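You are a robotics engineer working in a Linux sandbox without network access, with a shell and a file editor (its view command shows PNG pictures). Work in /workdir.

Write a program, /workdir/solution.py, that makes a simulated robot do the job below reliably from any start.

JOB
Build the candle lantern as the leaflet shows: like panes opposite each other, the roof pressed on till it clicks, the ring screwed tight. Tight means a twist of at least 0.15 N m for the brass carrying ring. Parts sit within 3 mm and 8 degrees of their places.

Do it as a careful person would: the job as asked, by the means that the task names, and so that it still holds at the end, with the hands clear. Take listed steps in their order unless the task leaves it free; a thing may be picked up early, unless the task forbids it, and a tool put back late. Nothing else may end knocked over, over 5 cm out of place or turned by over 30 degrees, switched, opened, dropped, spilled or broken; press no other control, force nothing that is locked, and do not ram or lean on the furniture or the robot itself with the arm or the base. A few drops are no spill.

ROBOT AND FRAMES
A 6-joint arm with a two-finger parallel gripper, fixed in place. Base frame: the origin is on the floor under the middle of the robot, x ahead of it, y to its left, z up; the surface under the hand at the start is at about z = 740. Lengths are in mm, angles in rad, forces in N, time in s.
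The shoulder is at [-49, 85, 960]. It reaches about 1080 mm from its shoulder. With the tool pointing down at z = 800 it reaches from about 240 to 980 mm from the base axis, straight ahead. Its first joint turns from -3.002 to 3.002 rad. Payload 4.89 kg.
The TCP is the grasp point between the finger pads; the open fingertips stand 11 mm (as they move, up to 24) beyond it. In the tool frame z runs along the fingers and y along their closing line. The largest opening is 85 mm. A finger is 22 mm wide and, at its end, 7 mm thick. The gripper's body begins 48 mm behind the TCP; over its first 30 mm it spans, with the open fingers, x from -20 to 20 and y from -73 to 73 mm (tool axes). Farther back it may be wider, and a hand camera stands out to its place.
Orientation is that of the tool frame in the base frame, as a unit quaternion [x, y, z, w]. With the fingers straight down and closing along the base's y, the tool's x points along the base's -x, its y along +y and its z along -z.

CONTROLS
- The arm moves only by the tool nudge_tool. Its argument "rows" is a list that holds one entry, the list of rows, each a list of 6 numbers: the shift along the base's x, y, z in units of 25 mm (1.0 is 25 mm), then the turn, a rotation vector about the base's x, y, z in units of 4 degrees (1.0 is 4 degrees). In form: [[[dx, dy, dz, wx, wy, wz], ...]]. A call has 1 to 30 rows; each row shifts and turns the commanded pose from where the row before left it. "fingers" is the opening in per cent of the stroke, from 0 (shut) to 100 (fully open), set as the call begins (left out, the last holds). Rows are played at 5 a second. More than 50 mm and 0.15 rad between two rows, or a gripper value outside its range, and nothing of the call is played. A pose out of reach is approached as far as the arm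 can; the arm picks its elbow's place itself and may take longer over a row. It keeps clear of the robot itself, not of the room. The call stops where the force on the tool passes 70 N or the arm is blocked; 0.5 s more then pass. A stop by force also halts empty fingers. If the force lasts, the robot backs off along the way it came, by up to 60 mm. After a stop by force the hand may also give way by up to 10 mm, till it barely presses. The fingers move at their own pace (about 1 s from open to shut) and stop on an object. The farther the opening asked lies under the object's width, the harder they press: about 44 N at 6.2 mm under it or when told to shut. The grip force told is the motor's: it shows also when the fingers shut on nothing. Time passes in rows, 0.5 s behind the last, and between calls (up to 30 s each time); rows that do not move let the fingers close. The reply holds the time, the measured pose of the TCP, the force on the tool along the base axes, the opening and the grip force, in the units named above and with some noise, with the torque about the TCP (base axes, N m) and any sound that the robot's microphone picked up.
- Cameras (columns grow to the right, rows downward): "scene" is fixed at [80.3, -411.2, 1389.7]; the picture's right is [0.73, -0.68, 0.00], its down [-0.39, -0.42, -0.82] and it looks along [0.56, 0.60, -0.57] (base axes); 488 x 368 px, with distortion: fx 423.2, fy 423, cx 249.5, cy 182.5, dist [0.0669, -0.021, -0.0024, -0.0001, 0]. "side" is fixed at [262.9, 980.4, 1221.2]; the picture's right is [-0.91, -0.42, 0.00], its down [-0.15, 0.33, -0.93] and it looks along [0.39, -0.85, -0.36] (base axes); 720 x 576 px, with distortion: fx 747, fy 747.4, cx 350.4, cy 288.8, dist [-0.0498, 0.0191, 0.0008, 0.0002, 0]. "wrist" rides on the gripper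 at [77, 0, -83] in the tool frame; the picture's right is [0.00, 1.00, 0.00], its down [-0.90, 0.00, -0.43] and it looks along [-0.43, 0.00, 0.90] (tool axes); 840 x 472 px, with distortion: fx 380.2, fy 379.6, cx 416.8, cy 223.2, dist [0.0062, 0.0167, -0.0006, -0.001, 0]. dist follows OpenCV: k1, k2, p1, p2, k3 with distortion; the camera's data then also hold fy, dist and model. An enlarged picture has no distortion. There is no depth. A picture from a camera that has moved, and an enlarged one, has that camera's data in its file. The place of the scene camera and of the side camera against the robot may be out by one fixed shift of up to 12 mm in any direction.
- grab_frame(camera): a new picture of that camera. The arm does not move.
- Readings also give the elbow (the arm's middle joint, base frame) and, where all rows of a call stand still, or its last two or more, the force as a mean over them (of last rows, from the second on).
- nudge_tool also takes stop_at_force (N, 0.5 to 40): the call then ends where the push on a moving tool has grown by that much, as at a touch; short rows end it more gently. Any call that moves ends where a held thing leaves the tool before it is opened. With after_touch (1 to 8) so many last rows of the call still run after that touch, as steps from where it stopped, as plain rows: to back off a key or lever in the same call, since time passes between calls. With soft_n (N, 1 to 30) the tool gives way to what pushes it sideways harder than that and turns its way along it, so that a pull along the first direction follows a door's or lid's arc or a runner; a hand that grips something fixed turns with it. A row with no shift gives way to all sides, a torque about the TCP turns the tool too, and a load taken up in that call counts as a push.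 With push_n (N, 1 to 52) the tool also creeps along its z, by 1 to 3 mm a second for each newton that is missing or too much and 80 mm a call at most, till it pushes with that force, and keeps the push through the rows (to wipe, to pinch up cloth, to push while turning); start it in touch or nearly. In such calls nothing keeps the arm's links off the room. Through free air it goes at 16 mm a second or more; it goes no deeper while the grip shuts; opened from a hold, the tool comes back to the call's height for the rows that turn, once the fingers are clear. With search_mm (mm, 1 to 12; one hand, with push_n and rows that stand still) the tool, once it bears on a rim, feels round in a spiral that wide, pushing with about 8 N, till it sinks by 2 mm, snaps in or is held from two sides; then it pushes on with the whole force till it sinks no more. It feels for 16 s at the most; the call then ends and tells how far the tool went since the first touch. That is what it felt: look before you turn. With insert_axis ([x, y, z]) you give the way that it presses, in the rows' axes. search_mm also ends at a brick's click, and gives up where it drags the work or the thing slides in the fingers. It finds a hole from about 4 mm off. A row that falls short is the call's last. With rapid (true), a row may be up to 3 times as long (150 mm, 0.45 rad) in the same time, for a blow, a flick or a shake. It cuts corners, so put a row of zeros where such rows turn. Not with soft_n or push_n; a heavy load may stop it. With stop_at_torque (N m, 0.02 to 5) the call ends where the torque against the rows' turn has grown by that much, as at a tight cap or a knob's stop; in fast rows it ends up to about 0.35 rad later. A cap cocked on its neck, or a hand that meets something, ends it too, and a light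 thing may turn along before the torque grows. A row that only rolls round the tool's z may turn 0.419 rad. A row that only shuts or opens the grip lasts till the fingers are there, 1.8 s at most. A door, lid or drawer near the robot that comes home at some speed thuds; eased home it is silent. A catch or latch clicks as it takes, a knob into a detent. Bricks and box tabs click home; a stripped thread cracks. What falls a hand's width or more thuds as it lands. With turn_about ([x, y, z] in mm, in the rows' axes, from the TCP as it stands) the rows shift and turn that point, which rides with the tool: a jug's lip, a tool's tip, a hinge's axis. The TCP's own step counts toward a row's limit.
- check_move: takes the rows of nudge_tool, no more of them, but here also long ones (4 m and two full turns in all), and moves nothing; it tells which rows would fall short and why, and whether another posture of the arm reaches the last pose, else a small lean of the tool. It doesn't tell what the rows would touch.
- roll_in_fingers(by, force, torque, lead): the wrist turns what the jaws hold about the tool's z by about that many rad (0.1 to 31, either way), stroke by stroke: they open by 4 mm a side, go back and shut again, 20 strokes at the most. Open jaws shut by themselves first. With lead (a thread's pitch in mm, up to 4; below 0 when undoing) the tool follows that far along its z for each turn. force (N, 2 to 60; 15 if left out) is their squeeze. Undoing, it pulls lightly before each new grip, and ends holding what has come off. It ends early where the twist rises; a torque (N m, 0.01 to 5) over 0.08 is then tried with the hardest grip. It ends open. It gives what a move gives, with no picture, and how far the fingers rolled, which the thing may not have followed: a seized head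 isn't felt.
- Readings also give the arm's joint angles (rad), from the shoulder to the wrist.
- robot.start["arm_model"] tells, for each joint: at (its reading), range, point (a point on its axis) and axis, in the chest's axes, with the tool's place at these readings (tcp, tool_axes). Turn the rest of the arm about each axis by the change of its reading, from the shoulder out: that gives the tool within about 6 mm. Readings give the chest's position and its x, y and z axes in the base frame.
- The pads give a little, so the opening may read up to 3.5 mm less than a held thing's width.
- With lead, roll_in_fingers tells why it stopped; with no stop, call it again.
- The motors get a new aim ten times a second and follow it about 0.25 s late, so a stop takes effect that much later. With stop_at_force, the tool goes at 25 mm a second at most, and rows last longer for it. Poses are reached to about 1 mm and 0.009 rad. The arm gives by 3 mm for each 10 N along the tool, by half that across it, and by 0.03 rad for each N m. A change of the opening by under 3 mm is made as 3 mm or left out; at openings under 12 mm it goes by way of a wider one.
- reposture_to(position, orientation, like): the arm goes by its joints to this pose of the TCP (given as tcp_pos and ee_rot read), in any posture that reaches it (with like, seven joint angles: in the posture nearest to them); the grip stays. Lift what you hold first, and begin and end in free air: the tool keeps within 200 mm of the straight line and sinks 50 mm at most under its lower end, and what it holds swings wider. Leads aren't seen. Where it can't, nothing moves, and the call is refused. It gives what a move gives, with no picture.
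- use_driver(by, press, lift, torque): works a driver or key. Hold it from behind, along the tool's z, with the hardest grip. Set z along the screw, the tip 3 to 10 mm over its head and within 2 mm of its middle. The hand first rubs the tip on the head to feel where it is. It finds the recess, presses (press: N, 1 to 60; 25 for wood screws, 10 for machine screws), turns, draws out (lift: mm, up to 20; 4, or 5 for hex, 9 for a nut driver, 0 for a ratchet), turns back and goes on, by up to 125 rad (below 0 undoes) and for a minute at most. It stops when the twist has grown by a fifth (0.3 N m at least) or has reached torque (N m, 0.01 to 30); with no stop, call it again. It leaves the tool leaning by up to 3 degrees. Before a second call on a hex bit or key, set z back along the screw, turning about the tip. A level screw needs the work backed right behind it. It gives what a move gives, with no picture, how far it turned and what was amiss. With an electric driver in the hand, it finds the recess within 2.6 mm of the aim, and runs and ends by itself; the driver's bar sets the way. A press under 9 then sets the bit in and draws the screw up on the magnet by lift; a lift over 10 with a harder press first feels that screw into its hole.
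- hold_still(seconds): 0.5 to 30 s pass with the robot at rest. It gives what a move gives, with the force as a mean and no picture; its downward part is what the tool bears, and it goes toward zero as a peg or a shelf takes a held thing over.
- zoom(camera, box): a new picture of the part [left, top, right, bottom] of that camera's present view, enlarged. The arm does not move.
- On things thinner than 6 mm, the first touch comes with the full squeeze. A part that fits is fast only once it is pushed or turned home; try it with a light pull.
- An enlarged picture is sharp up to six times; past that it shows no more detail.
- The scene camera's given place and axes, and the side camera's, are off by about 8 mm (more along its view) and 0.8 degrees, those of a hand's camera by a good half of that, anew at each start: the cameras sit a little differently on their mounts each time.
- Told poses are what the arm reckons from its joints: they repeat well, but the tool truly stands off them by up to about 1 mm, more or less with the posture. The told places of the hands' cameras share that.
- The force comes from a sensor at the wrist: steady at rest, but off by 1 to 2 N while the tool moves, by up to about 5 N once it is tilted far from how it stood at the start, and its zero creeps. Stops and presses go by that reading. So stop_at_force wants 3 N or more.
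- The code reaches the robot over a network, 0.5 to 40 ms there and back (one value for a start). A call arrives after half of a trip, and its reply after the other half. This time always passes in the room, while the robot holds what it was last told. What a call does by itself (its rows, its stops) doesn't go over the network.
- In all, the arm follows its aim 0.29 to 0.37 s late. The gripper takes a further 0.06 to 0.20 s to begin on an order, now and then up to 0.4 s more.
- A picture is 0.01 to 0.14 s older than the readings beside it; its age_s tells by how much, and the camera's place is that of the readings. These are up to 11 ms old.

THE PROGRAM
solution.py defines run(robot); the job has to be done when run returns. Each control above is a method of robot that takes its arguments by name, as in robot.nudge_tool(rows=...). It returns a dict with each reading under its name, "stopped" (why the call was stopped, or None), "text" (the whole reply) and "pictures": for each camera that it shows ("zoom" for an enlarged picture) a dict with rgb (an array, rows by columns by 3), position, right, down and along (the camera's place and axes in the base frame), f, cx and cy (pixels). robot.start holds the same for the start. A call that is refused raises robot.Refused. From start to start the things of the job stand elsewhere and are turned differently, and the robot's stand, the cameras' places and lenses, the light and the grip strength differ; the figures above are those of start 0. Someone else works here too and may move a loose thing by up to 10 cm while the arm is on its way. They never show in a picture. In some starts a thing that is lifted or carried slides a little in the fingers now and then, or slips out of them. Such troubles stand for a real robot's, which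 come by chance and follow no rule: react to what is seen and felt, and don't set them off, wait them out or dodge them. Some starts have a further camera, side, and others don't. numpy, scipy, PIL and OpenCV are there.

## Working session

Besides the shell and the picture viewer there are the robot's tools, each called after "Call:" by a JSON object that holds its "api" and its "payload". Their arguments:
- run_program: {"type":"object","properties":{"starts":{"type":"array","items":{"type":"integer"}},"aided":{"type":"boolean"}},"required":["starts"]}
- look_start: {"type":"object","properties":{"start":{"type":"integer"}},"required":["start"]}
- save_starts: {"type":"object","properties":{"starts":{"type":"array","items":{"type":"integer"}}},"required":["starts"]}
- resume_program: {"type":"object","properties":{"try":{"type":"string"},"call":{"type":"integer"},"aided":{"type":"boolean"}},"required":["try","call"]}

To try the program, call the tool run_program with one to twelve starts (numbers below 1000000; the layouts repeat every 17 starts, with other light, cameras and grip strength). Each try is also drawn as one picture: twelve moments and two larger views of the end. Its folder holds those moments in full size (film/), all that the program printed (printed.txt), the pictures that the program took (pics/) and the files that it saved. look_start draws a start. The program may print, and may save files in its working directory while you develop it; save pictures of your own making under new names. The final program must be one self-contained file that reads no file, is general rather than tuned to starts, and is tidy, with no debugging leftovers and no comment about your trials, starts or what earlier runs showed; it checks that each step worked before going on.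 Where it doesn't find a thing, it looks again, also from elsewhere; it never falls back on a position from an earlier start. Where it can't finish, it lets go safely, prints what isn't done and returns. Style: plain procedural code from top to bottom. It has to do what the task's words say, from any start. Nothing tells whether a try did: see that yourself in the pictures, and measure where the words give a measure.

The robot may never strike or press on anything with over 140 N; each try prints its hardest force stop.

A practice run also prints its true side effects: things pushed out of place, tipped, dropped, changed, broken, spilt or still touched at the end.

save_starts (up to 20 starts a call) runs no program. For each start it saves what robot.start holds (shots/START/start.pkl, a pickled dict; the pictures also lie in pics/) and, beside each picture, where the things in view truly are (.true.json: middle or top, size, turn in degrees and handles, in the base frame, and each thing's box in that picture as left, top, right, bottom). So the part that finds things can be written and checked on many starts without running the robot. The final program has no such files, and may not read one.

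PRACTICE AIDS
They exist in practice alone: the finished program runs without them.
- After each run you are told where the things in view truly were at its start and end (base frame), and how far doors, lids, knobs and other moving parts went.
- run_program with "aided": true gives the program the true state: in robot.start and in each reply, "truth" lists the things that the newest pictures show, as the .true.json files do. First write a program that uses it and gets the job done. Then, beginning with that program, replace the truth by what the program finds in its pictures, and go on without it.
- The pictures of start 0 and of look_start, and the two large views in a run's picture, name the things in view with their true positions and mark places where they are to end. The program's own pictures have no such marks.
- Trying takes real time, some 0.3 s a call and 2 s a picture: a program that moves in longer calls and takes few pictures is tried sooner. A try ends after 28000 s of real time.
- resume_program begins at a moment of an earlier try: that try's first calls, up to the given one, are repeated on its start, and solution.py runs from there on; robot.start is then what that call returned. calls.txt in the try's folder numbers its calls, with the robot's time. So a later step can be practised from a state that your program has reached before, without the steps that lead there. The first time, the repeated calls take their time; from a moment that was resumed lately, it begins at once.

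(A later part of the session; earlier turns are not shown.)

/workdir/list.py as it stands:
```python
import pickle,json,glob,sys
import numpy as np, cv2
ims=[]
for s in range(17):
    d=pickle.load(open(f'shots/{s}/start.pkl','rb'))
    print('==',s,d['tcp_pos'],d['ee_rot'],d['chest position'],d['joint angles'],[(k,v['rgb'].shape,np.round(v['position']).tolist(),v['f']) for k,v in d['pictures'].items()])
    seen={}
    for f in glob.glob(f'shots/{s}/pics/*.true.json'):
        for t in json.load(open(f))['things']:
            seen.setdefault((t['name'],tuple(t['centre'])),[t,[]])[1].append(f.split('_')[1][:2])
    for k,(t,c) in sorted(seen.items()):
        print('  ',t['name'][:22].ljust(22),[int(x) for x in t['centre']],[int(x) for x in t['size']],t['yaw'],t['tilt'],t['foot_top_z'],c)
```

View /workdir/v/a.png

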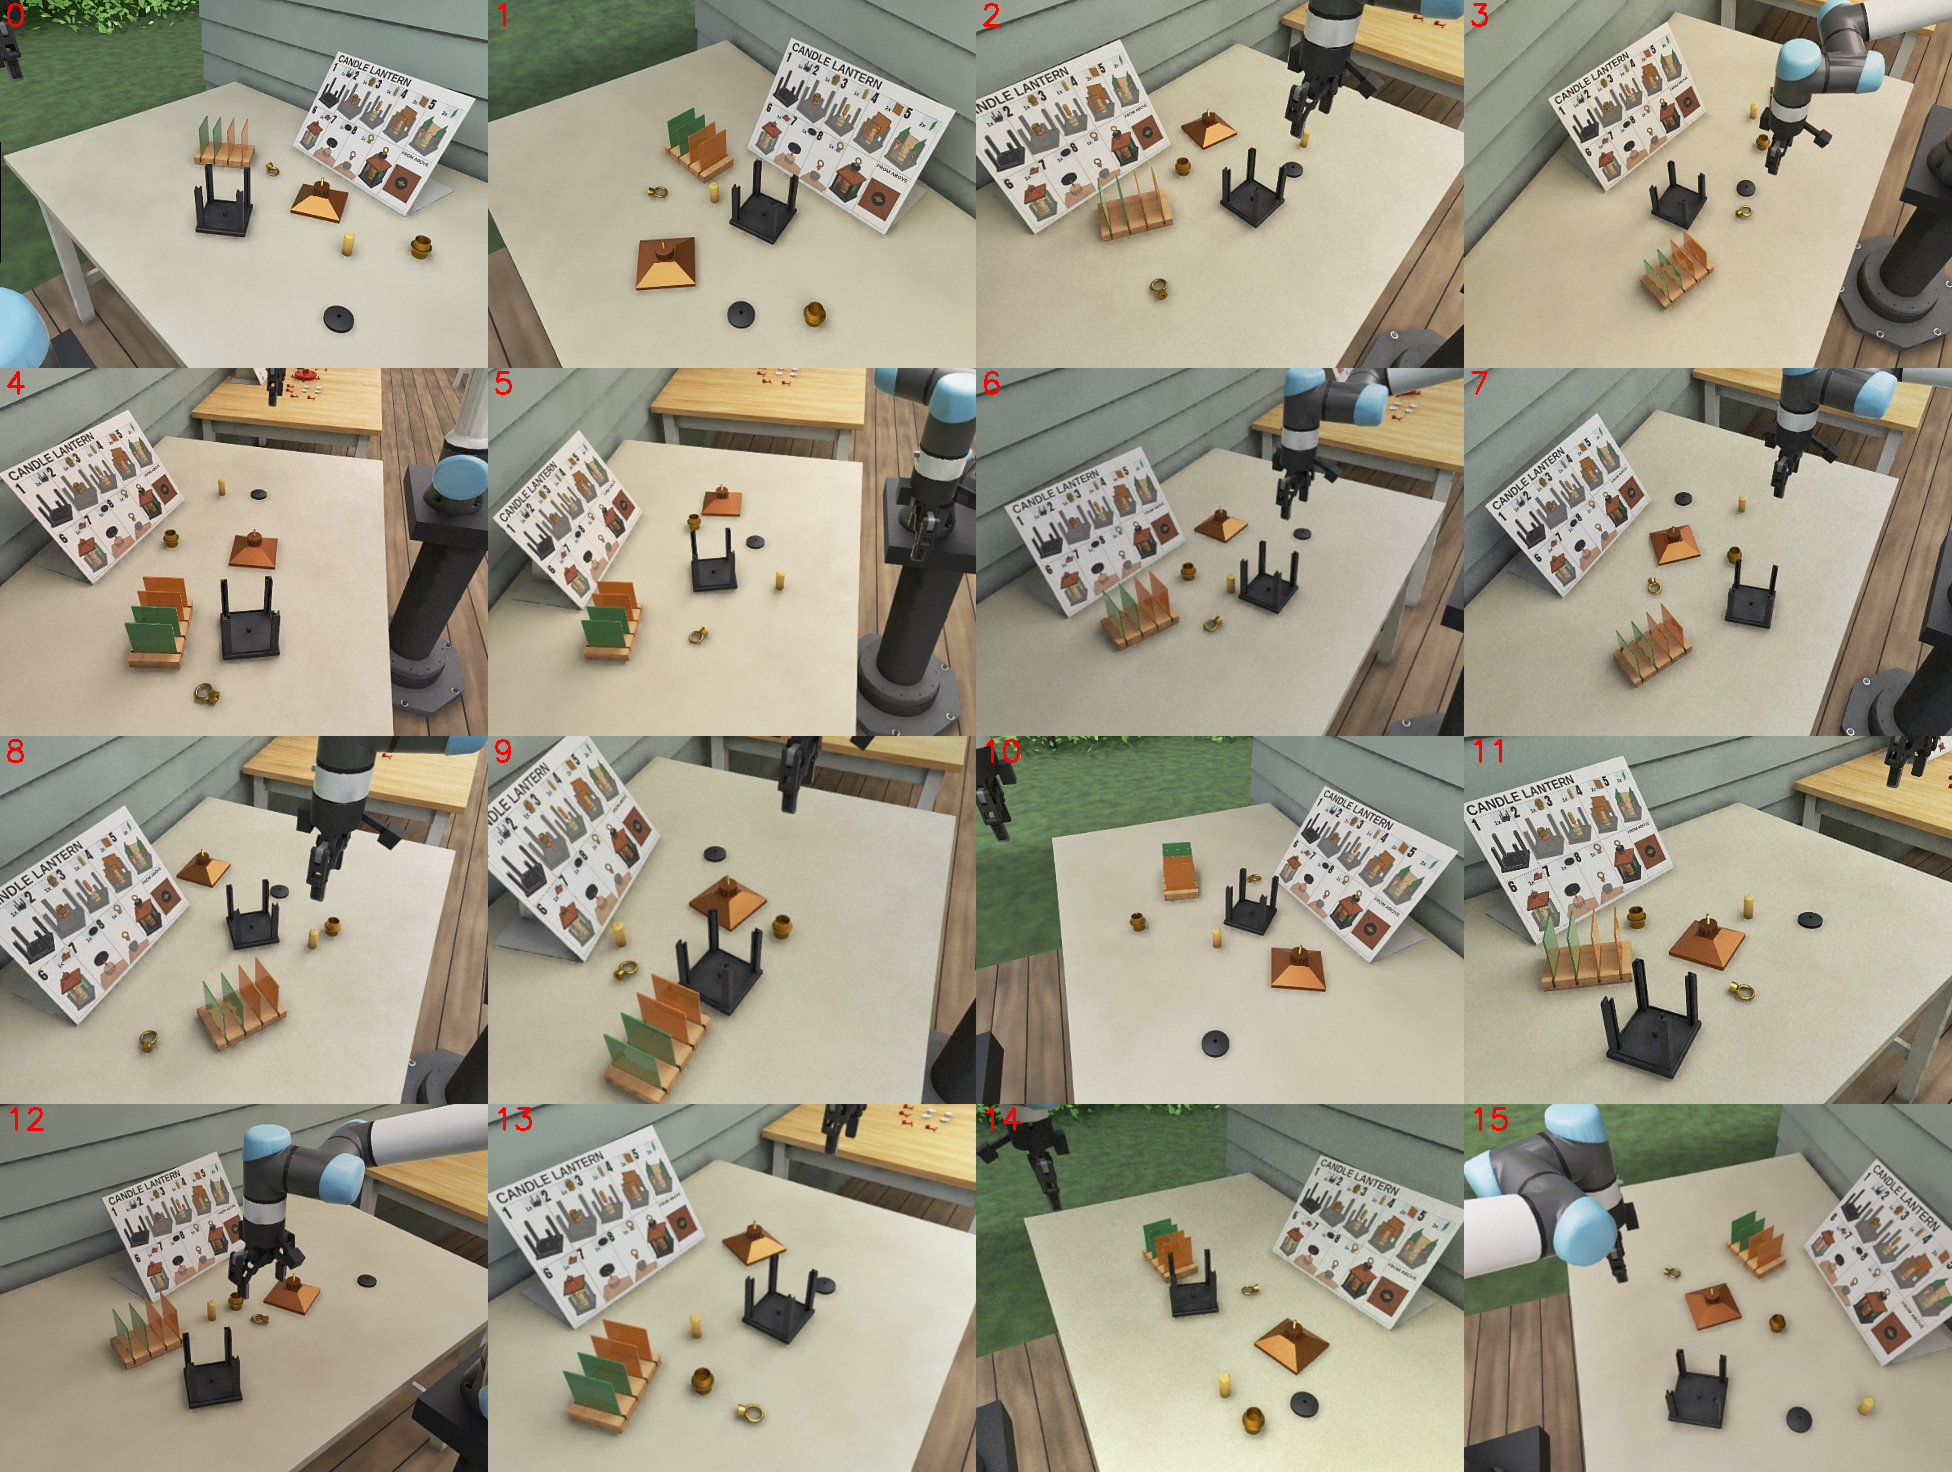

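```bash
cd /workdir; cat > lib0.py <<'E'
import numpy as np, cv2, pickle, time
from scipy.spatial.transform import Rotation as Rot

def pose(r):
    return np.array(r['tcp_pos'],float), Rot.from_quat(r['ee_rot']).as_matrix()
DOWN=np.diag([-1.,1,-1])
def Rz(a): return Rot.from_euler('z',a,degrees=True).as_matrix()
def Ry(a): return Rot.from_euler('y',a,degrees=True).as_matrix()
def Rx(a): return Rot.from_euler('x',a,degrees=True).as_matrix()
S={}
def go(robot,p,R=None,step=45,**kw):
    p0,R0=pose(S['r'])
    if R is None: R=R0
    d=np.array(p,float)-p0; w=Rot.from_matrix(R@R0.T).as_rotvec()
    n=int(max(1,np.ceil(np.linalg.norm(d)/step),np.ceil(np.linalg.norm(w)/0.14)))
    row=list(d/n/25)+list(np.degrees(w)/n/4)
    while n>0:
        k=min(n,30); n-=k
        S['r']=robot.nudge_tool(rows=[[row]*k],**kw)
        if S['r']['stopped']: print('STOP',S['r']['stopped']); break
    return S['r']
def proj(c,P):
    P=np.atleast_2d(P)-c['position']
    x=P@c['right']/(P@c['along']); y=P@c['down']/(P@c['along'])
    if 'dist' in c:
        k1,k2,p1,p2,k3=c['dist']; r2=x*x+y*y; s=1+k1*r2+k2*r2*r2+k3*r2**3
        x,y=x*s+2*p1*x*y+p2*(r2+2*x*x), y*s+p1*(r2+2*y*y)+2*p2*x*y
    return np.stack([c['f']*x+c['cx'],c.get('fy',c['f'])*y+c['cy']],-1)
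def save(name,c):
    cv2.imwrite(name+'.png',c['rgb'][...,::-1]); pickle.dump(c,open(name+'.pkl','wb'))
CAMP=np.array([77,0,-83.]); CAMA=np.array([-0.4315,0,0.9021]); CAMD=np.array([-0.9021,0,-0.4315])
def look(robot,target,R,dist,up=10):
    a=np.cos(np.radians(up))*CAMA-np.sin(np.radians(up))*CAMD
    p=np.array(target)-R@(CAMP+a*dist)
    return go(robot,p,R)
def zoom_at(robot,c,cam,P,half):
    uv=proj(c,P)[0]; h=half*c['f']/((np.array(P)-c['position'])@c['along'])
    H,W=c['rgb'].shape[:2]
    box=[max(0,int(uv[0]-h)),max(0,int(uv[1]-h)),min(W,int(uv[0]+h)),min(H,int(uv[1]+h))]
    z=robot.zoom(camera=cam,box=box)
    return z['pictures']['zoom']
E
cat lib0.py > solution.py; cat >> solution.py <<'E'
def run(robot):
    S['r']=robot.start
    T={t['name']:t for t in robot.start['truth']}
    print(robot.start['truth'])
    r=go(robot,[500,200,1100],DOWN); print(r['text']); print(r.keys(), r['pictures'].keys())
    r=go(robot,[720,150,1000],DOWN@Ry(-30)); print(r['text'])
    g=robot.grab_frame(camera='wrist'); print(g['text'],g.keys()); c=g['pictures']['wrist']; save('leaf',c)
    r=go(robot,[720,150,1000],DOWN@Ry(-50)); print(r['text'])
    g=robot.grab_frame(camera='wrist'); c=g['pictures']['wrist']; save('leaf2',c)
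    for i,b in enumerate([[150,0,420,150],[420,0,690,150],[150,130,420,280],[420,130,690,280]]):
        z=robot.zoom(camera='wrist',box=b); print(z['text'],{k:(v if k!='rgb' else v.shape) for k,v in z['pictures']['zoom'].items()}); save(f'leafz{i}',z['pictures']['zoom'])
    go(robot,[400,400,1100],DOWN)
    z=robot.zoom(camera='scene',box=[290,45,488,220]); save('leafs',z['pictures']['zoom'])
    for cam in ['scene','side']:
        c=robot.start['pictures'][cam]
        for n,t in T.items():
            save(cam+'_'+n.split()[-1],zoom_at(robot,c,cam,t['centre'],max(t['size'])*0.7+10))
E
```

```text
(no output)
```

Call:
{"api": "run_program", "payload": {"starts": [0], "aided": true}}

```text
start 0: the program ran to its end; ended at 10 s after 27 calls; force stops 0; side effects: none; picture: runs/002_start0/film.png
truly, at the start (base frame, mm): cast lantern frame middle [567.0, 228.0, 801.0], turned -142.0 degrees; brass candle cup middle [800.0, -142.0, 760.0], turned 91.0 degrees; beeswax candle middle [688.0, -37.0, 768.0], turned 25.0 degrees; amber glass pane middle [789.0, 403.0, 800.0], turned 37.0 degrees; green glass pane middle [740.0, 467.0, 800.0], turned 37.0 degrees; amber glass pane middle [765.0, 435.0, 800.0], turned 37.0 degrees; green glass pane middle [716.0, 499.0, 800.0], turned 37.0 degrees; chimney cowl middle [535.0, -133.0, 747.0], turned -63.0 degrees; copper lantern roof middle [783.0, 116.0, 780.0], turned 27.0 degrees; brass carrying ring middle [798.0, 300.0, 747.0], turned -21.0 degrees
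truly, at the end (base frame, mm): cast lantern frame middle [567.0, 228.0, 801.0], turned -142.0 degrees; brass candle cup middle [800.0, -142.0, 760.0], turned 91.0 degrees; beeswax candle middle [688.0, -37.0, 768.0], turned 25.0 degrees; amber glass pane middle [789.0, 403.0, 800.0], turned 37.0 degrees; green glass pane middle [740.0, 467.0, 800.0], turned 37.0 degrees; amber glass pane middle [765.0, 435.0, 800.0], turned 37.0 degrees; green glass pane middle [716.0, 499.0, 800.0], turned 37.0 degrees; chimney cowl middle [535.0, -133.0, 747.0], turned -63.0 degrees; copper lantern roof middle [783.0, 116.0, 780.0], turned 27.0 degrees; brass carrying ring middle [798.0, 300.0, 747.0], turned -21.0 degrees
llow a turn about the tool's z of: [2.793, -3.142]
chest position: [-0.0, 0.1, 960.0]
chest axes: [[1.0, -0.0001, 0.0], [0.0001, 1.0, 0.0], [0.0, 0.0, 1.0]]
dict_keys(['stopped', 'text', 'time', 'tcp_pos', 'ee_rot', 'ft_force', 'moment', 'opening', 'grip_force', 'joint angles', 'elbow', "joints allow a turn about the tool's z of", 'chest position', 'chest axes', 'truth', 'pictures']) dict_keys([])
time: 4.5
tcp_pos: [719.2, 150.0, 1000.4]
ee_rot: [0.0, 0.966, -0.002, 0.257]
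ft_force: [-0.7, 0.3, 0.6]
moment: [-0.07, -0.01, -0.03]
opening: 85.2
grip_force: 0.1
joint angles: [0.031, 0.293, 0.0, 1.831, 2.646, 1.59, 0.024]
elbow: [183.0, 10.8, 1367.0]
joints allow a turn about the tool's z of: [2.967, -2.967]
chest position: [0.1, 0.1, 960.0]
chest axes: [[1.0, 0.0, -0.0001], [0.0, 1.0, 0.0], [0.0001, 0.0, 1.0]]
taken dict_keys(['stopped', 'text', 'taken', 'truth', 'pictures'])
time: 5.7
tcp_pos: [720.9, 150.7, 999.7]
ee_rot: [0.001, 0.905, 0.002, 0.425]
ft_force: [-0.5, 0.0, 1.0]
moment: [-0.02, 0.12, -0.05]
opening: 85.2
grip_force: 0.0
joint angles: [0.033, 0.346, 0.0, 2.032, 3.253, 1.593, 0.024]
elbow: [203.1, 12.1, 1360.0]
joints allow a turn about the tool's z of: [2.967, -2.967]
chest position: [-0.0, 0.1, 960.0]
chest axes: [[1.0, 0.0, 0.0], [0.0, 1.0, 0.0], [0.0, 0.0, 1.0]]
3.14 times; it has an f, cx and cy of its own {'position': array([607. , 151.5, 993.7]), 'right': array([-0.0025,  1.    ,  0.0055]), 'down': array([ 0.2442, -0.0048,  0.9697]), 'along': array([ 0.9697,  0.0037, -0.2442]), 'f': 1194.3, 'cx': 829.6, 'cy': 700.4, 'age_s': 0.039, 'rgb': (475, 840, 3)}
3.13 times; it has an f, cx and cy of its own {'position': array([606.9, 151.5, 993.7]), 'right': array([-0.0025,  1.    ,  0.0055]), 'down': array([ 0.244 , -0.0048,  0.9698]), 'along': array([ 0.9698,  0.0037, -0.244 ]), 'f': 1190.5, 'cx': -10.1, 'cy': 699.2, 'age_s': 0.046, 'rgb': (475, 840, 3)}
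3.14 times; it has an f, cx and cy of its own {'position': array([606.9, 151.5, 993.7]), 'right': array([-0.0024,  1.    ,  0.0055]), 'down': array([ 0.2439, -0.0048,  0.9698]), 'along': array([ 0.9698,  0.0037, -0.2439]), 'f': 1193.2, 'cx': 829.8, 'cy': 294.2, 'age_s': 0.042, 'rgb': (475, 840, 3)}
3.13 times; it has an f, cx and cy of its own {'position': array([606.9, 151.5, 993.7]), 'right': array([-0.0024,  1.    ,  0.0055]), 'down': array([ 0.2439, -0.0048,  0.9698]), 'along': array([ 0.9698,  0.0037, -0.2439]), 'f': 1189.4, 'cx': -10.1, 'cy': 294.1, 'age_s': 0.039, 'rgb': (475, 840, 3)}
```

```bash
cd /workdir; ls runs/002_start0 runs/002_start0/*/ | head -100; cat runs/002_start0/calls.txt | cut -c1-200| head; head -c 2500 runs/002_start0/printed.txt
```

```text
runs/002_start0:
calls.txt
film
film.png
leaf.pkl
leaf.png
leaf2.pkl
leaf2.png
leafs.pkl
leafs.png
leafz0.pkl
leafz0.png
leafz1.pkl
leafz1.png
leafz2.pkl
leafz2.png
leafz3.pkl
leafz3.png
pics
printed.txt
scene_candle.pkl
scene_candle.png
scene_cowl.pkl
scene_cowl.png
scene_cup.pkl
scene_cup.png
scene_frame.pkl
scene_frame.png
scene_pane.pkl
scene_pane.png
scene_ring.pkl
scene_ring.png
scene_roof.pkl
scene_roof.png
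side_candle.pkl
side_candle.png
side_cowl.pkl
side_cowl.png
side_cup.pkl
side_cup.png
side_frame.pkl
side_frame.png
side_pane.pkl
side_pane.png
side_ring.pkl
side_ring.png
side_roof.pkl
side_roof.png
solution.py

runs/002_start0/film/:
00_0s.png
01_0s.png
02_0s.png
03_6s.png
04_6s.png
05_6s.png
06_6s.png
07_6s.png
08_6s.png
09_10s.png
10_10s.png
11_10s.png

runs/002_start0/pics/:
000_scene.json
000_scene.png
000_side.json
000_side.png
000_wrist.json
000_wrist.png
003_wrist.json
003_wrist.png
006_wrist.json
006_wrist.png
007_zoom.json
007_zoom.png
008_zoom.json
008_zoom.png
009_zoom.json
009_zoom.png
010_zoom.json
010_zoom.png
012_zoom.json
012_zoom.png
013_zoom.json
013_zoom.png
014_zoom.json
014_zoom.png
015_zoom.json
015_zoom.png
016_zoom.json
016_zoom.png
017_zoom.json
017_zoom.png
018_zoom.json
018_zoom.png
019_zoom.json
019_zoom.png
020_zoom.json
1 2.6 s nudge_tool
2 4.5 s nudge_tool
3 4.5 s grab_frame
4 5.7 s nudge_tool
5 5.8 s grab_frame
6 5.8 s zoom
7 5.8 s zoom
8 5.9 s zoom
9 5.9 s zoom
10 9.5 s nudge_tool
[{'name': 'cast lantern frame', 'centre': [567.0, 228.0, 801.0], 'size': [116.0, 116.0, 122.0], 'yaw': -142.0, 'tilt': 0, 'foot_top_z': [740.0, 862.0]}, {'name': 'brass candle cup', 'centre': [800.0, -142.0, 760.0], 'size': [42.0, 42.0, 40.0], 'yaw': 91.0, 'tilt': 0, 'foot_top_z': [740.0, 780.0]}, {'name': 'beeswax candle', 'centre': [688.0, -37.0, 768.0], 'size': [22.0, 22.0, 56.0], 'yaw': 25.0, 'tilt': 0, 'foot_top_z': [740.0, 796.0]}, {'name': 'amber glass pane', 'centre': [789.0, 403.0, 800.0], 'size': [86.0, 3.0, 104.0], 'yaw': 37.0, 'tilt': 0, 'foot_top_z': [748.0, 852.0]}, {'name': 'green glass pane', 'centre': [740.0, 467.0, 800.0], 'size': [86.0, 3.0, 104.0], 'yaw': 37.0, 'tilt': 0, 'foot_top_z': [748.0, 852.0]}, {'name': 'amber glass pane', 'centre':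 [765.0, 435.0, 800.0], 'size': [86.0, 3.0, 104.0], 'yaw': 37.0, 'tilt': 0, 'foot_top_z': [748.0, 852.0]}, {'name': 'green glass pane', 'centre': [716.0, 499.0, 800.0], 'size': [86.0, 3.0, 104.0], 'yaw': 37.0, 'tilt': 0, 'foot_top_z': [748.0, 852.0]}, {'name': 'chimney cowl', 'centre': [535.0, -133.0, 747.0], 'size': [54.0, 54.0, 13.0], 'yaw': -63.0, 'tilt': 0, 'foot_top_z': [740.0, 753.0]}, {'name': 'copper lantern roof', 'centre': [783.0, 116.0, 780.0], 'size': [120.0, 120.0, 80.0], 'yaw': 27.0, 'tilt': 0, 'foot_top_z': [740.0, 820.0]}, {'name': 'brass carrying ring', 'centre': [798.0, 300.0, 747.0], 'size': [38.0, 21.0, 47.0], 'yaw': -21.0, 'tilt': 99, 'foot_top_z': [733.0, 761.0]}]
time: 2.6
tcp_pos: [500.3, 198.9, 1100.0]
ee_rot: [0.0, 1.0, 0.001, -0.001]
ft_force: [-0.8, -0.1, 0.1]
moment: [0.0, -0.09, 0.01]
opening: 85.2
grip_force: 0.1
joint angles: [0.143, -0.059, 0.0, 1.738, 1.677, 1.569, 0.143]
elbow: [34.0, 3.1, 1383.9]
joints allow a turn about the tool's z of: [2.793, -3.142]
chest position: [-0.0, 0.1, 960.0]
chest axes: [[1.0, -0.0001, 0.0], [0.0001, 1.0, 0.0], [0.0, 0.0, 1.0]]
dict_keys(['stopped', 'text', 'time', 'tcp_pos', 'ee_rot', 'ft_force', 'moment', 'opening', 'grip_force', 'joint angles', 'elbow', "joints allow a turn about the tool's z of", 'chest position', 'chest axes', 'truth', 'pictures']) dict_keys([])
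time: 4.5
tcp_pos: [719.2, 150.0, 1000.4]
ee_rot: [0.0, 0.966, -0.002, 0.257]
ft_force: [-0.7, 0.3, 0.6]
moment: [-0.07, -0.01, -0.03]
opening: 85.2
grip_force: 0.1
joint angles: [0.031, 0.293, 0.0, 1.831, 2.646, 1.59, 0.024]
elbow: [183.0, 10.8, 1367.0]
joints allow a turn about the tool's z of: [2.967, -2.967]
chest position: [0.1, 0.1, 960.0]
chest axes: [[1.0, 0.0, -0.
```

View /workdir/runs/002_start0/leaf2.png

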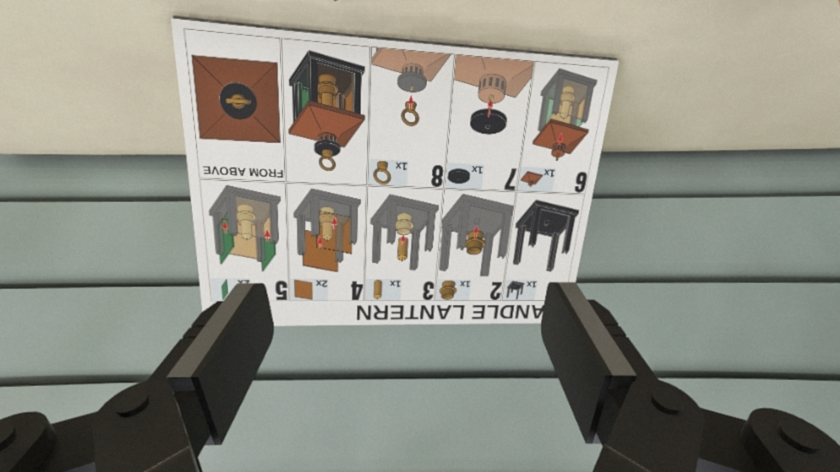

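View /workdir/runs/002_start0/film.png

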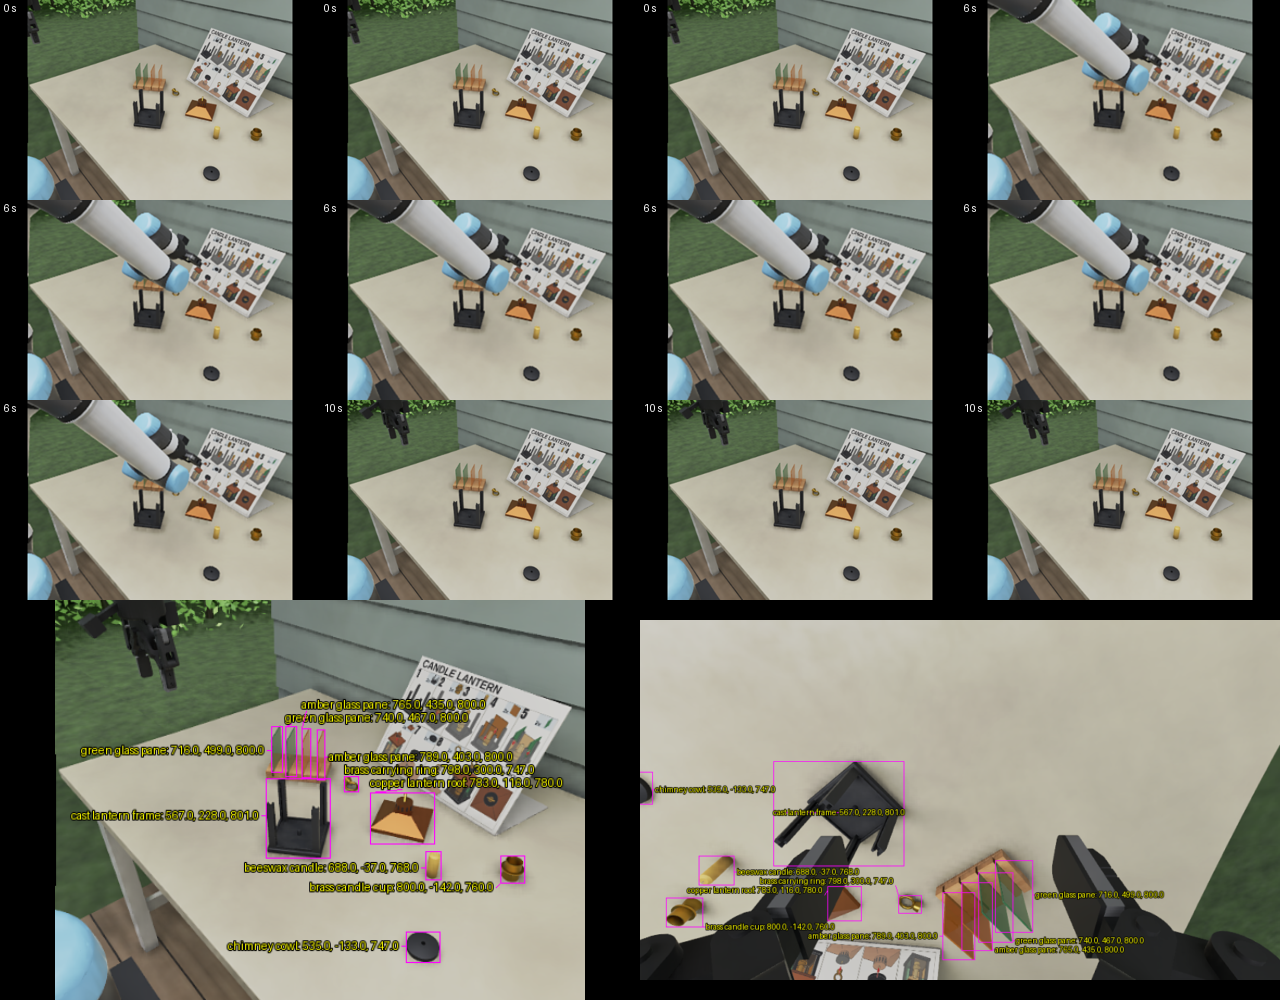

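```bash
cd /workdir; cat > mont.py <<'E'
import sys,cv2,numpy as np
# mont.py out cols height files...
out,cols,h=sys.argv[1],int(sys.argv[2]),int(sys.argv[3])
import os
g=float(os.environ.get('G',1))
ims=[]
for f in sys.argv[4:]:
    im=cv2.imread(f); im=cv2.resize(im,(int(im.shape[1]*h/im.shape[0]),h),interpolation=cv2.INTER_AREA if h<im.shape[0] else cv2.INTER_CUBIC)
    im=(255*(im/255.)**g).astype(np.uint8)
    cv2.putText(im,'/'.join(f.split('/')[-2:])[-36:],(3,14),0,0.45,(0,0,255),1); ims.append(im)
w=max(i.shape[1] for i in ims)
ims=[cv2.copyMakeBorder(i,0,0,0,w-i.shape[1],0) for i in ims]
while len(ims)%cols: ims.append(ims[0]*0)
cv2.imwrite(out,np.vstack([np.hstack(ims[i:i+cols]) for i in range(0,len(ims),cols)]))
E
python3 -c "
import cv2,numpy as np
d='runs/002_start0/'
i=[cv2.imread(d+f'leafz{k}.png') for k in range(4)]
cv2.imwrite('v/a.png',np.vstack([np.hstack(i[:2]),np.hstack(i[2:])])[::-1,::-1])"
cd runs/002_start0; G=0.7 python3 ../../mont.py ../../v/b.png 4 480 side_*.png; G=0.7 python3 ../../mont.py ../../v/c.png 4 480 scene_*.png
```

```text
(no output)
```

View /workdir/v/a.png

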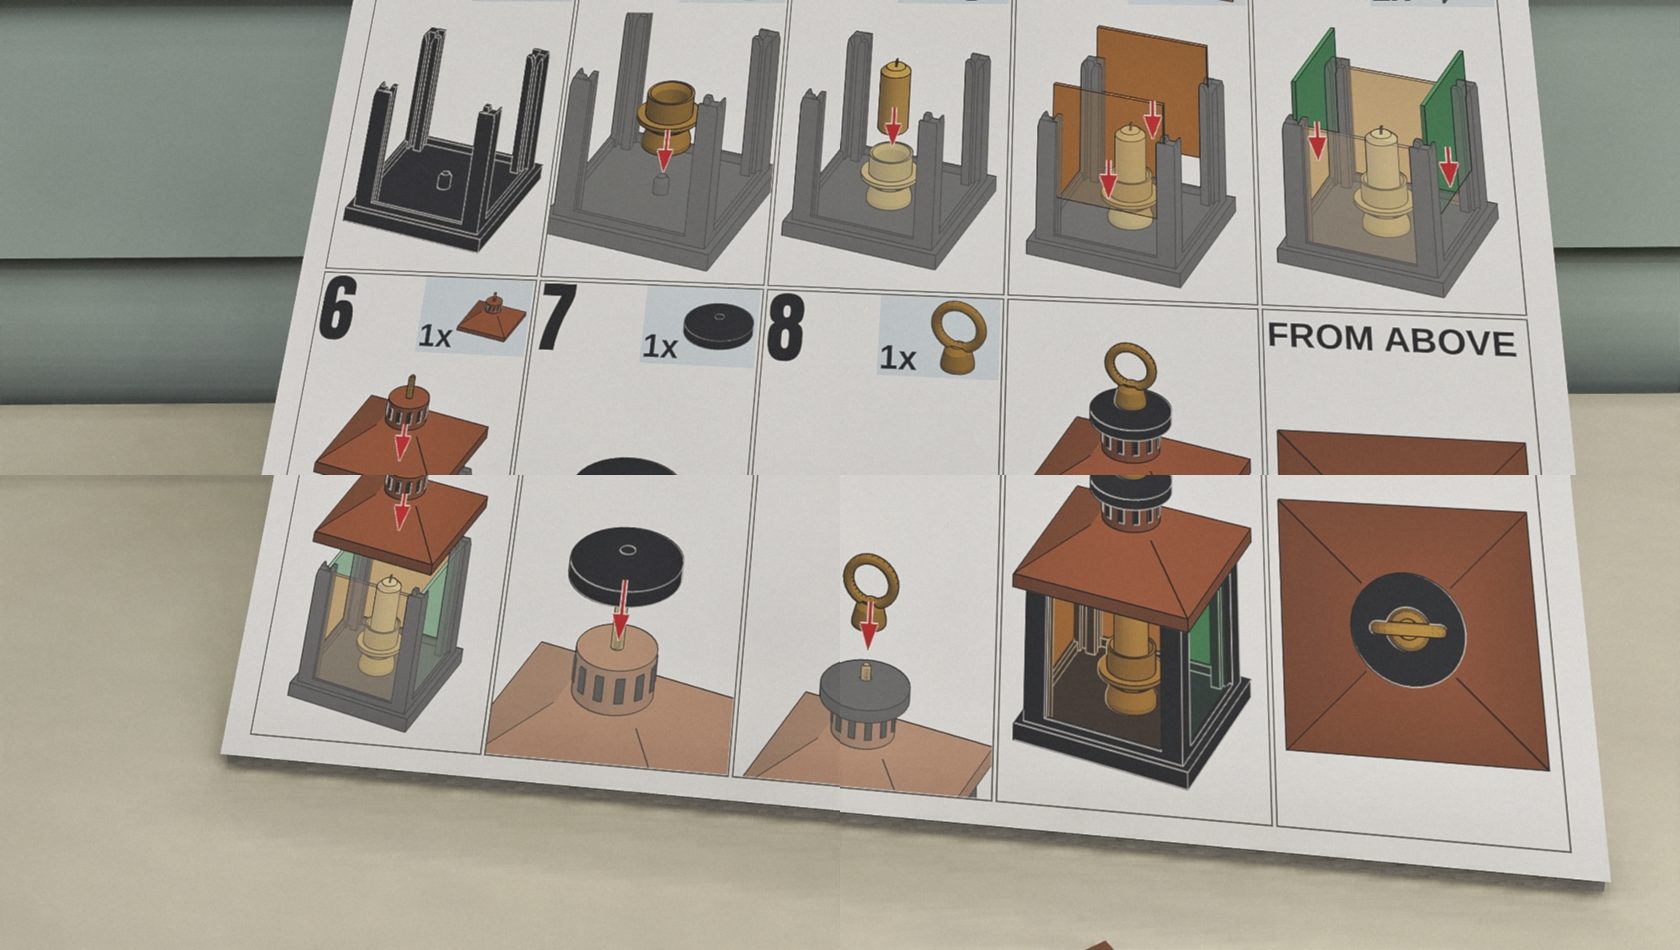

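View /workdir/v/b.png

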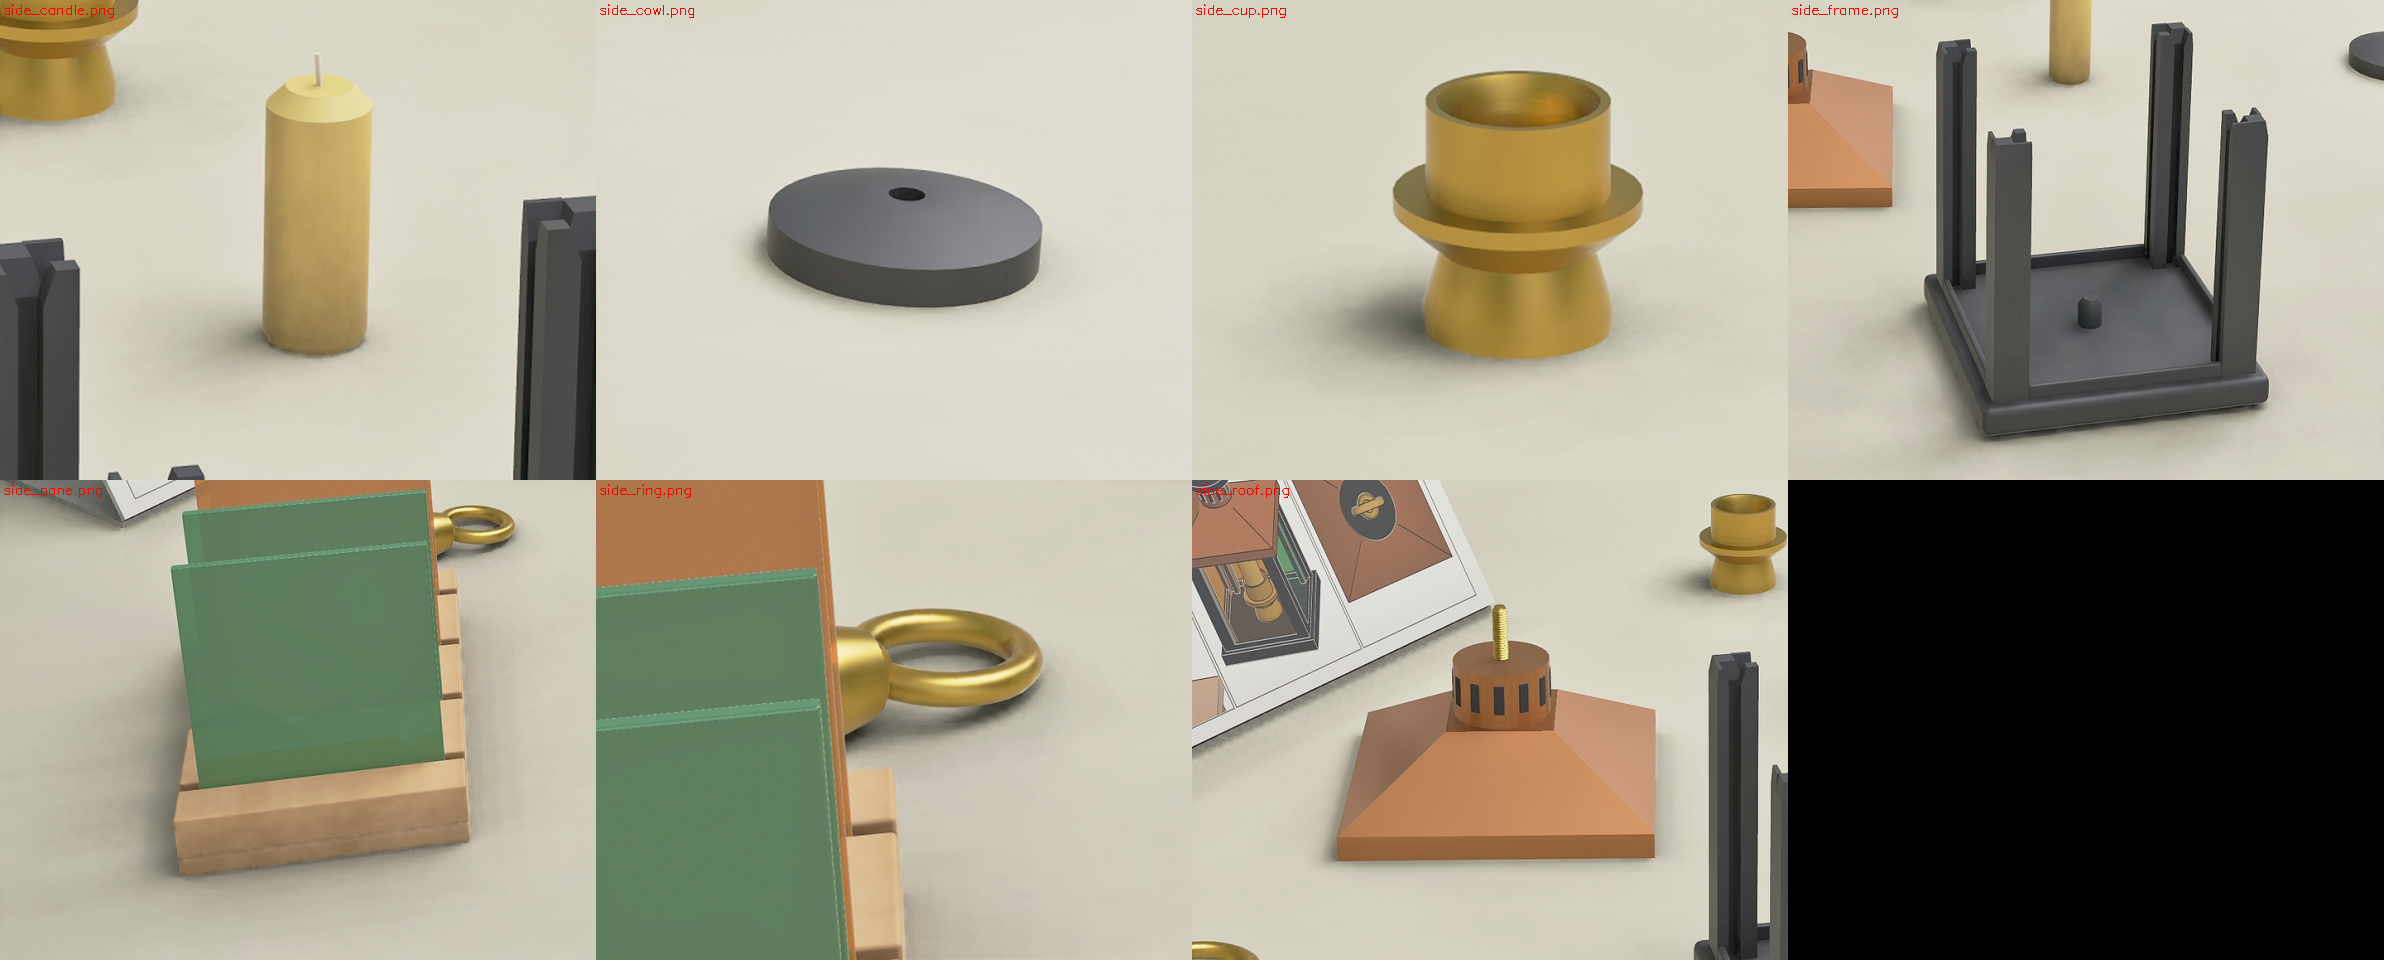

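View /workdir/v/c.png

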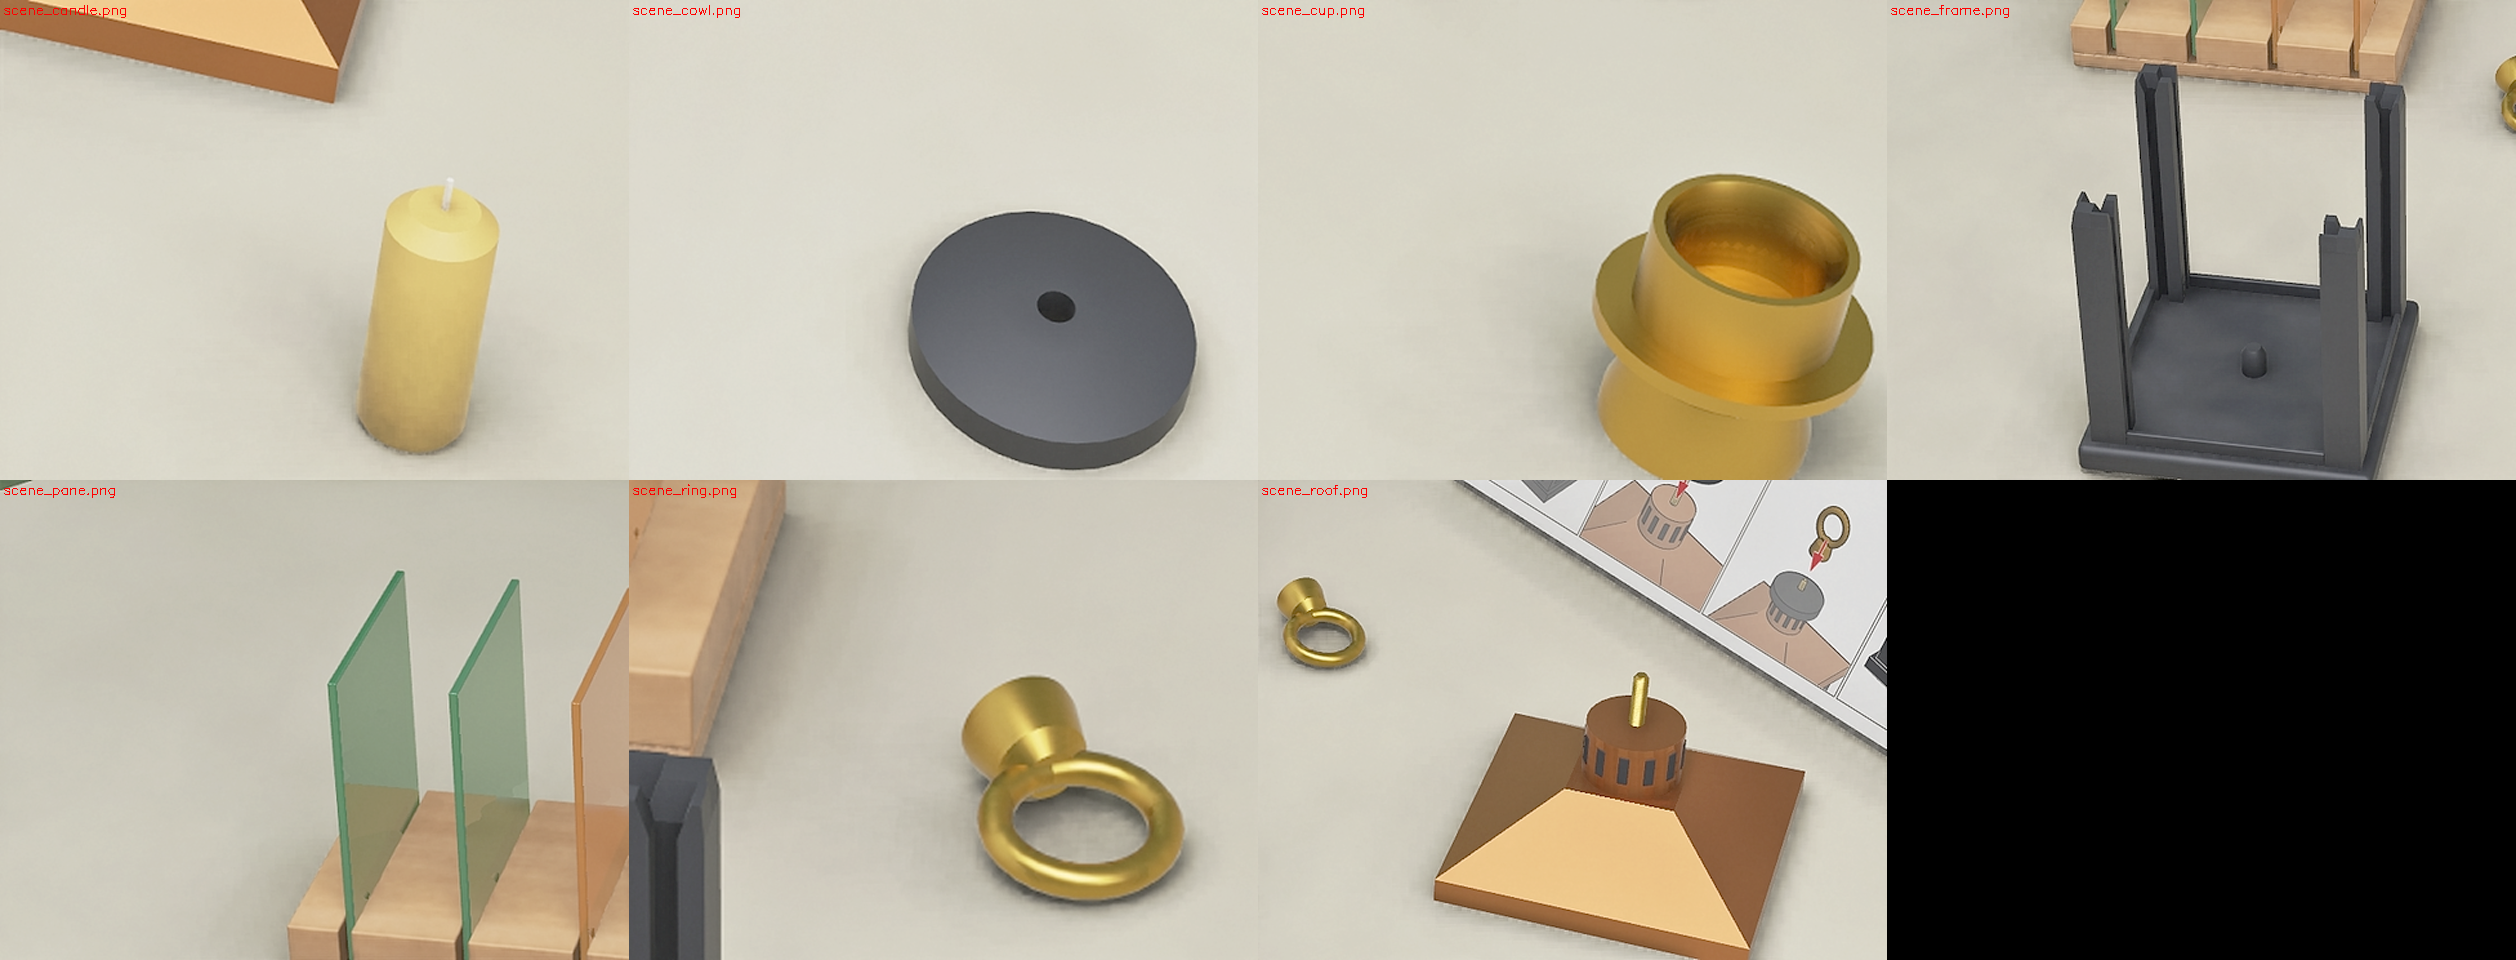

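```bash
cd /workdir
cat lib0.py > solution.py; cat >> solution.py <<'E'
def run(robot):
    S['r']=robot.start
    T={t['name'].split()[-1]:t for t in robot.start['truth']}
    def pr(s,r): print(s,r['time'],r['tcp_pos'],r['ee_rot'],r['ft_force'],r['moment'],r['opening'],r['grip_force'])
    r=go(robot,[500,200,1100],DOWN); pr('go',r)
    for i in range(3): pr('zero',robot.nudge_tool(rows=[[[0]*6]*2]))
    pr('hold',robot.hold_still(seconds=1))
    for i in range(5): pr('x.3',robot.nudge_tool(rows=[[[0.3/25,0,0,0,0,0]]]))
    for i in range(5): pr('x-.3',robot.nudge_tool(rows=[[[-0.3/25,0,0,0,0,0]]]))
    for i in range(5): pr('y.3',robot.nudge_tool(rows=[[[0,0.3/25,0,0,0,0]]]))
    for i in range(5): pr('y-.3',robot.nudge_tool(rows=[[[0,-0.3/25,0,0,0,0]]]))
    for i in range(3):
        pr('y+25',robot.nudge_tool(rows=[[[0,1,0,0,0,0]]]))
        pr('y-25',robot.nudge_tool(rows=[[[0,-1,0,0,0,0]]]))
    for i in range(2):
        pr('z+25',robot.nudge_tool(rows=[[[0,0,1,0,0,0]]]))
        pr('z-25',robot.nudge_tool(rows=[[[0,0,-1,0,0,0]]]))
    S['r']=robot.hold_still(seconds=0.5)
    F=T['frame']; c=np.array(F['centre']); 
    for k,yaw in enumerate([-142,-52,38,128]):
        R=Rz(yaw)@DOWN
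        r=look(robot,c+[0,0,20],R,260,up=8); pr('look',r)
        g=robot.grab_frame(camera='wrist')['pictures']['wrist']; save(f'frame{k}',g)
        save(f'framez{k}',zoom_at(robot,g,'wrist',c+[0,0,20],95))
    R=Rz(38)@DOWN
    for k,(sx,sy) in enumerate([(1,1),(1,-1),(-1,1)]):
        P=c+Rz(38)@[47*sx,47*sy,61]
        r=look(robot,P,R,140,up=15); pr('look',r)
        g=robot.grab_frame(camera='wrist')['pictures']['wrist']
        save(f'post{k}',zoom_at(robot,g,'wrist',P,18))
    go(robot,[600,200,1050],DOWN)
    for n in ['cup','candle','cowl','roof','ring','pane']:
        P=np.array(T[n]['centre'])
        for k,yaw in enumerate([-70,70]):
            R=Rz(yaw)@DOWN
            r=look(robot,P,R,260,up=8)
            g=robot.grab_frame(camera='wrist')['pictures']['wrist']; save(f'{n}{k}',g)
            save(f'{n}z{k}',zoom_at(robot,g,'wrist',P,max(T[n]['size'])*0.65+10))
    go(robot,[400,300,1000],DOWN)
    for f in [100,70,50,30,15,0]:
        pr(f'f{f}',robot.nudge_tool(rows=[[[0]*6]*3],fingers=f))
        save(f'fing{f}',robot.grab_frame(camera='wrist')['pictures']['wrist'])
E
```

```text
(no output)
```

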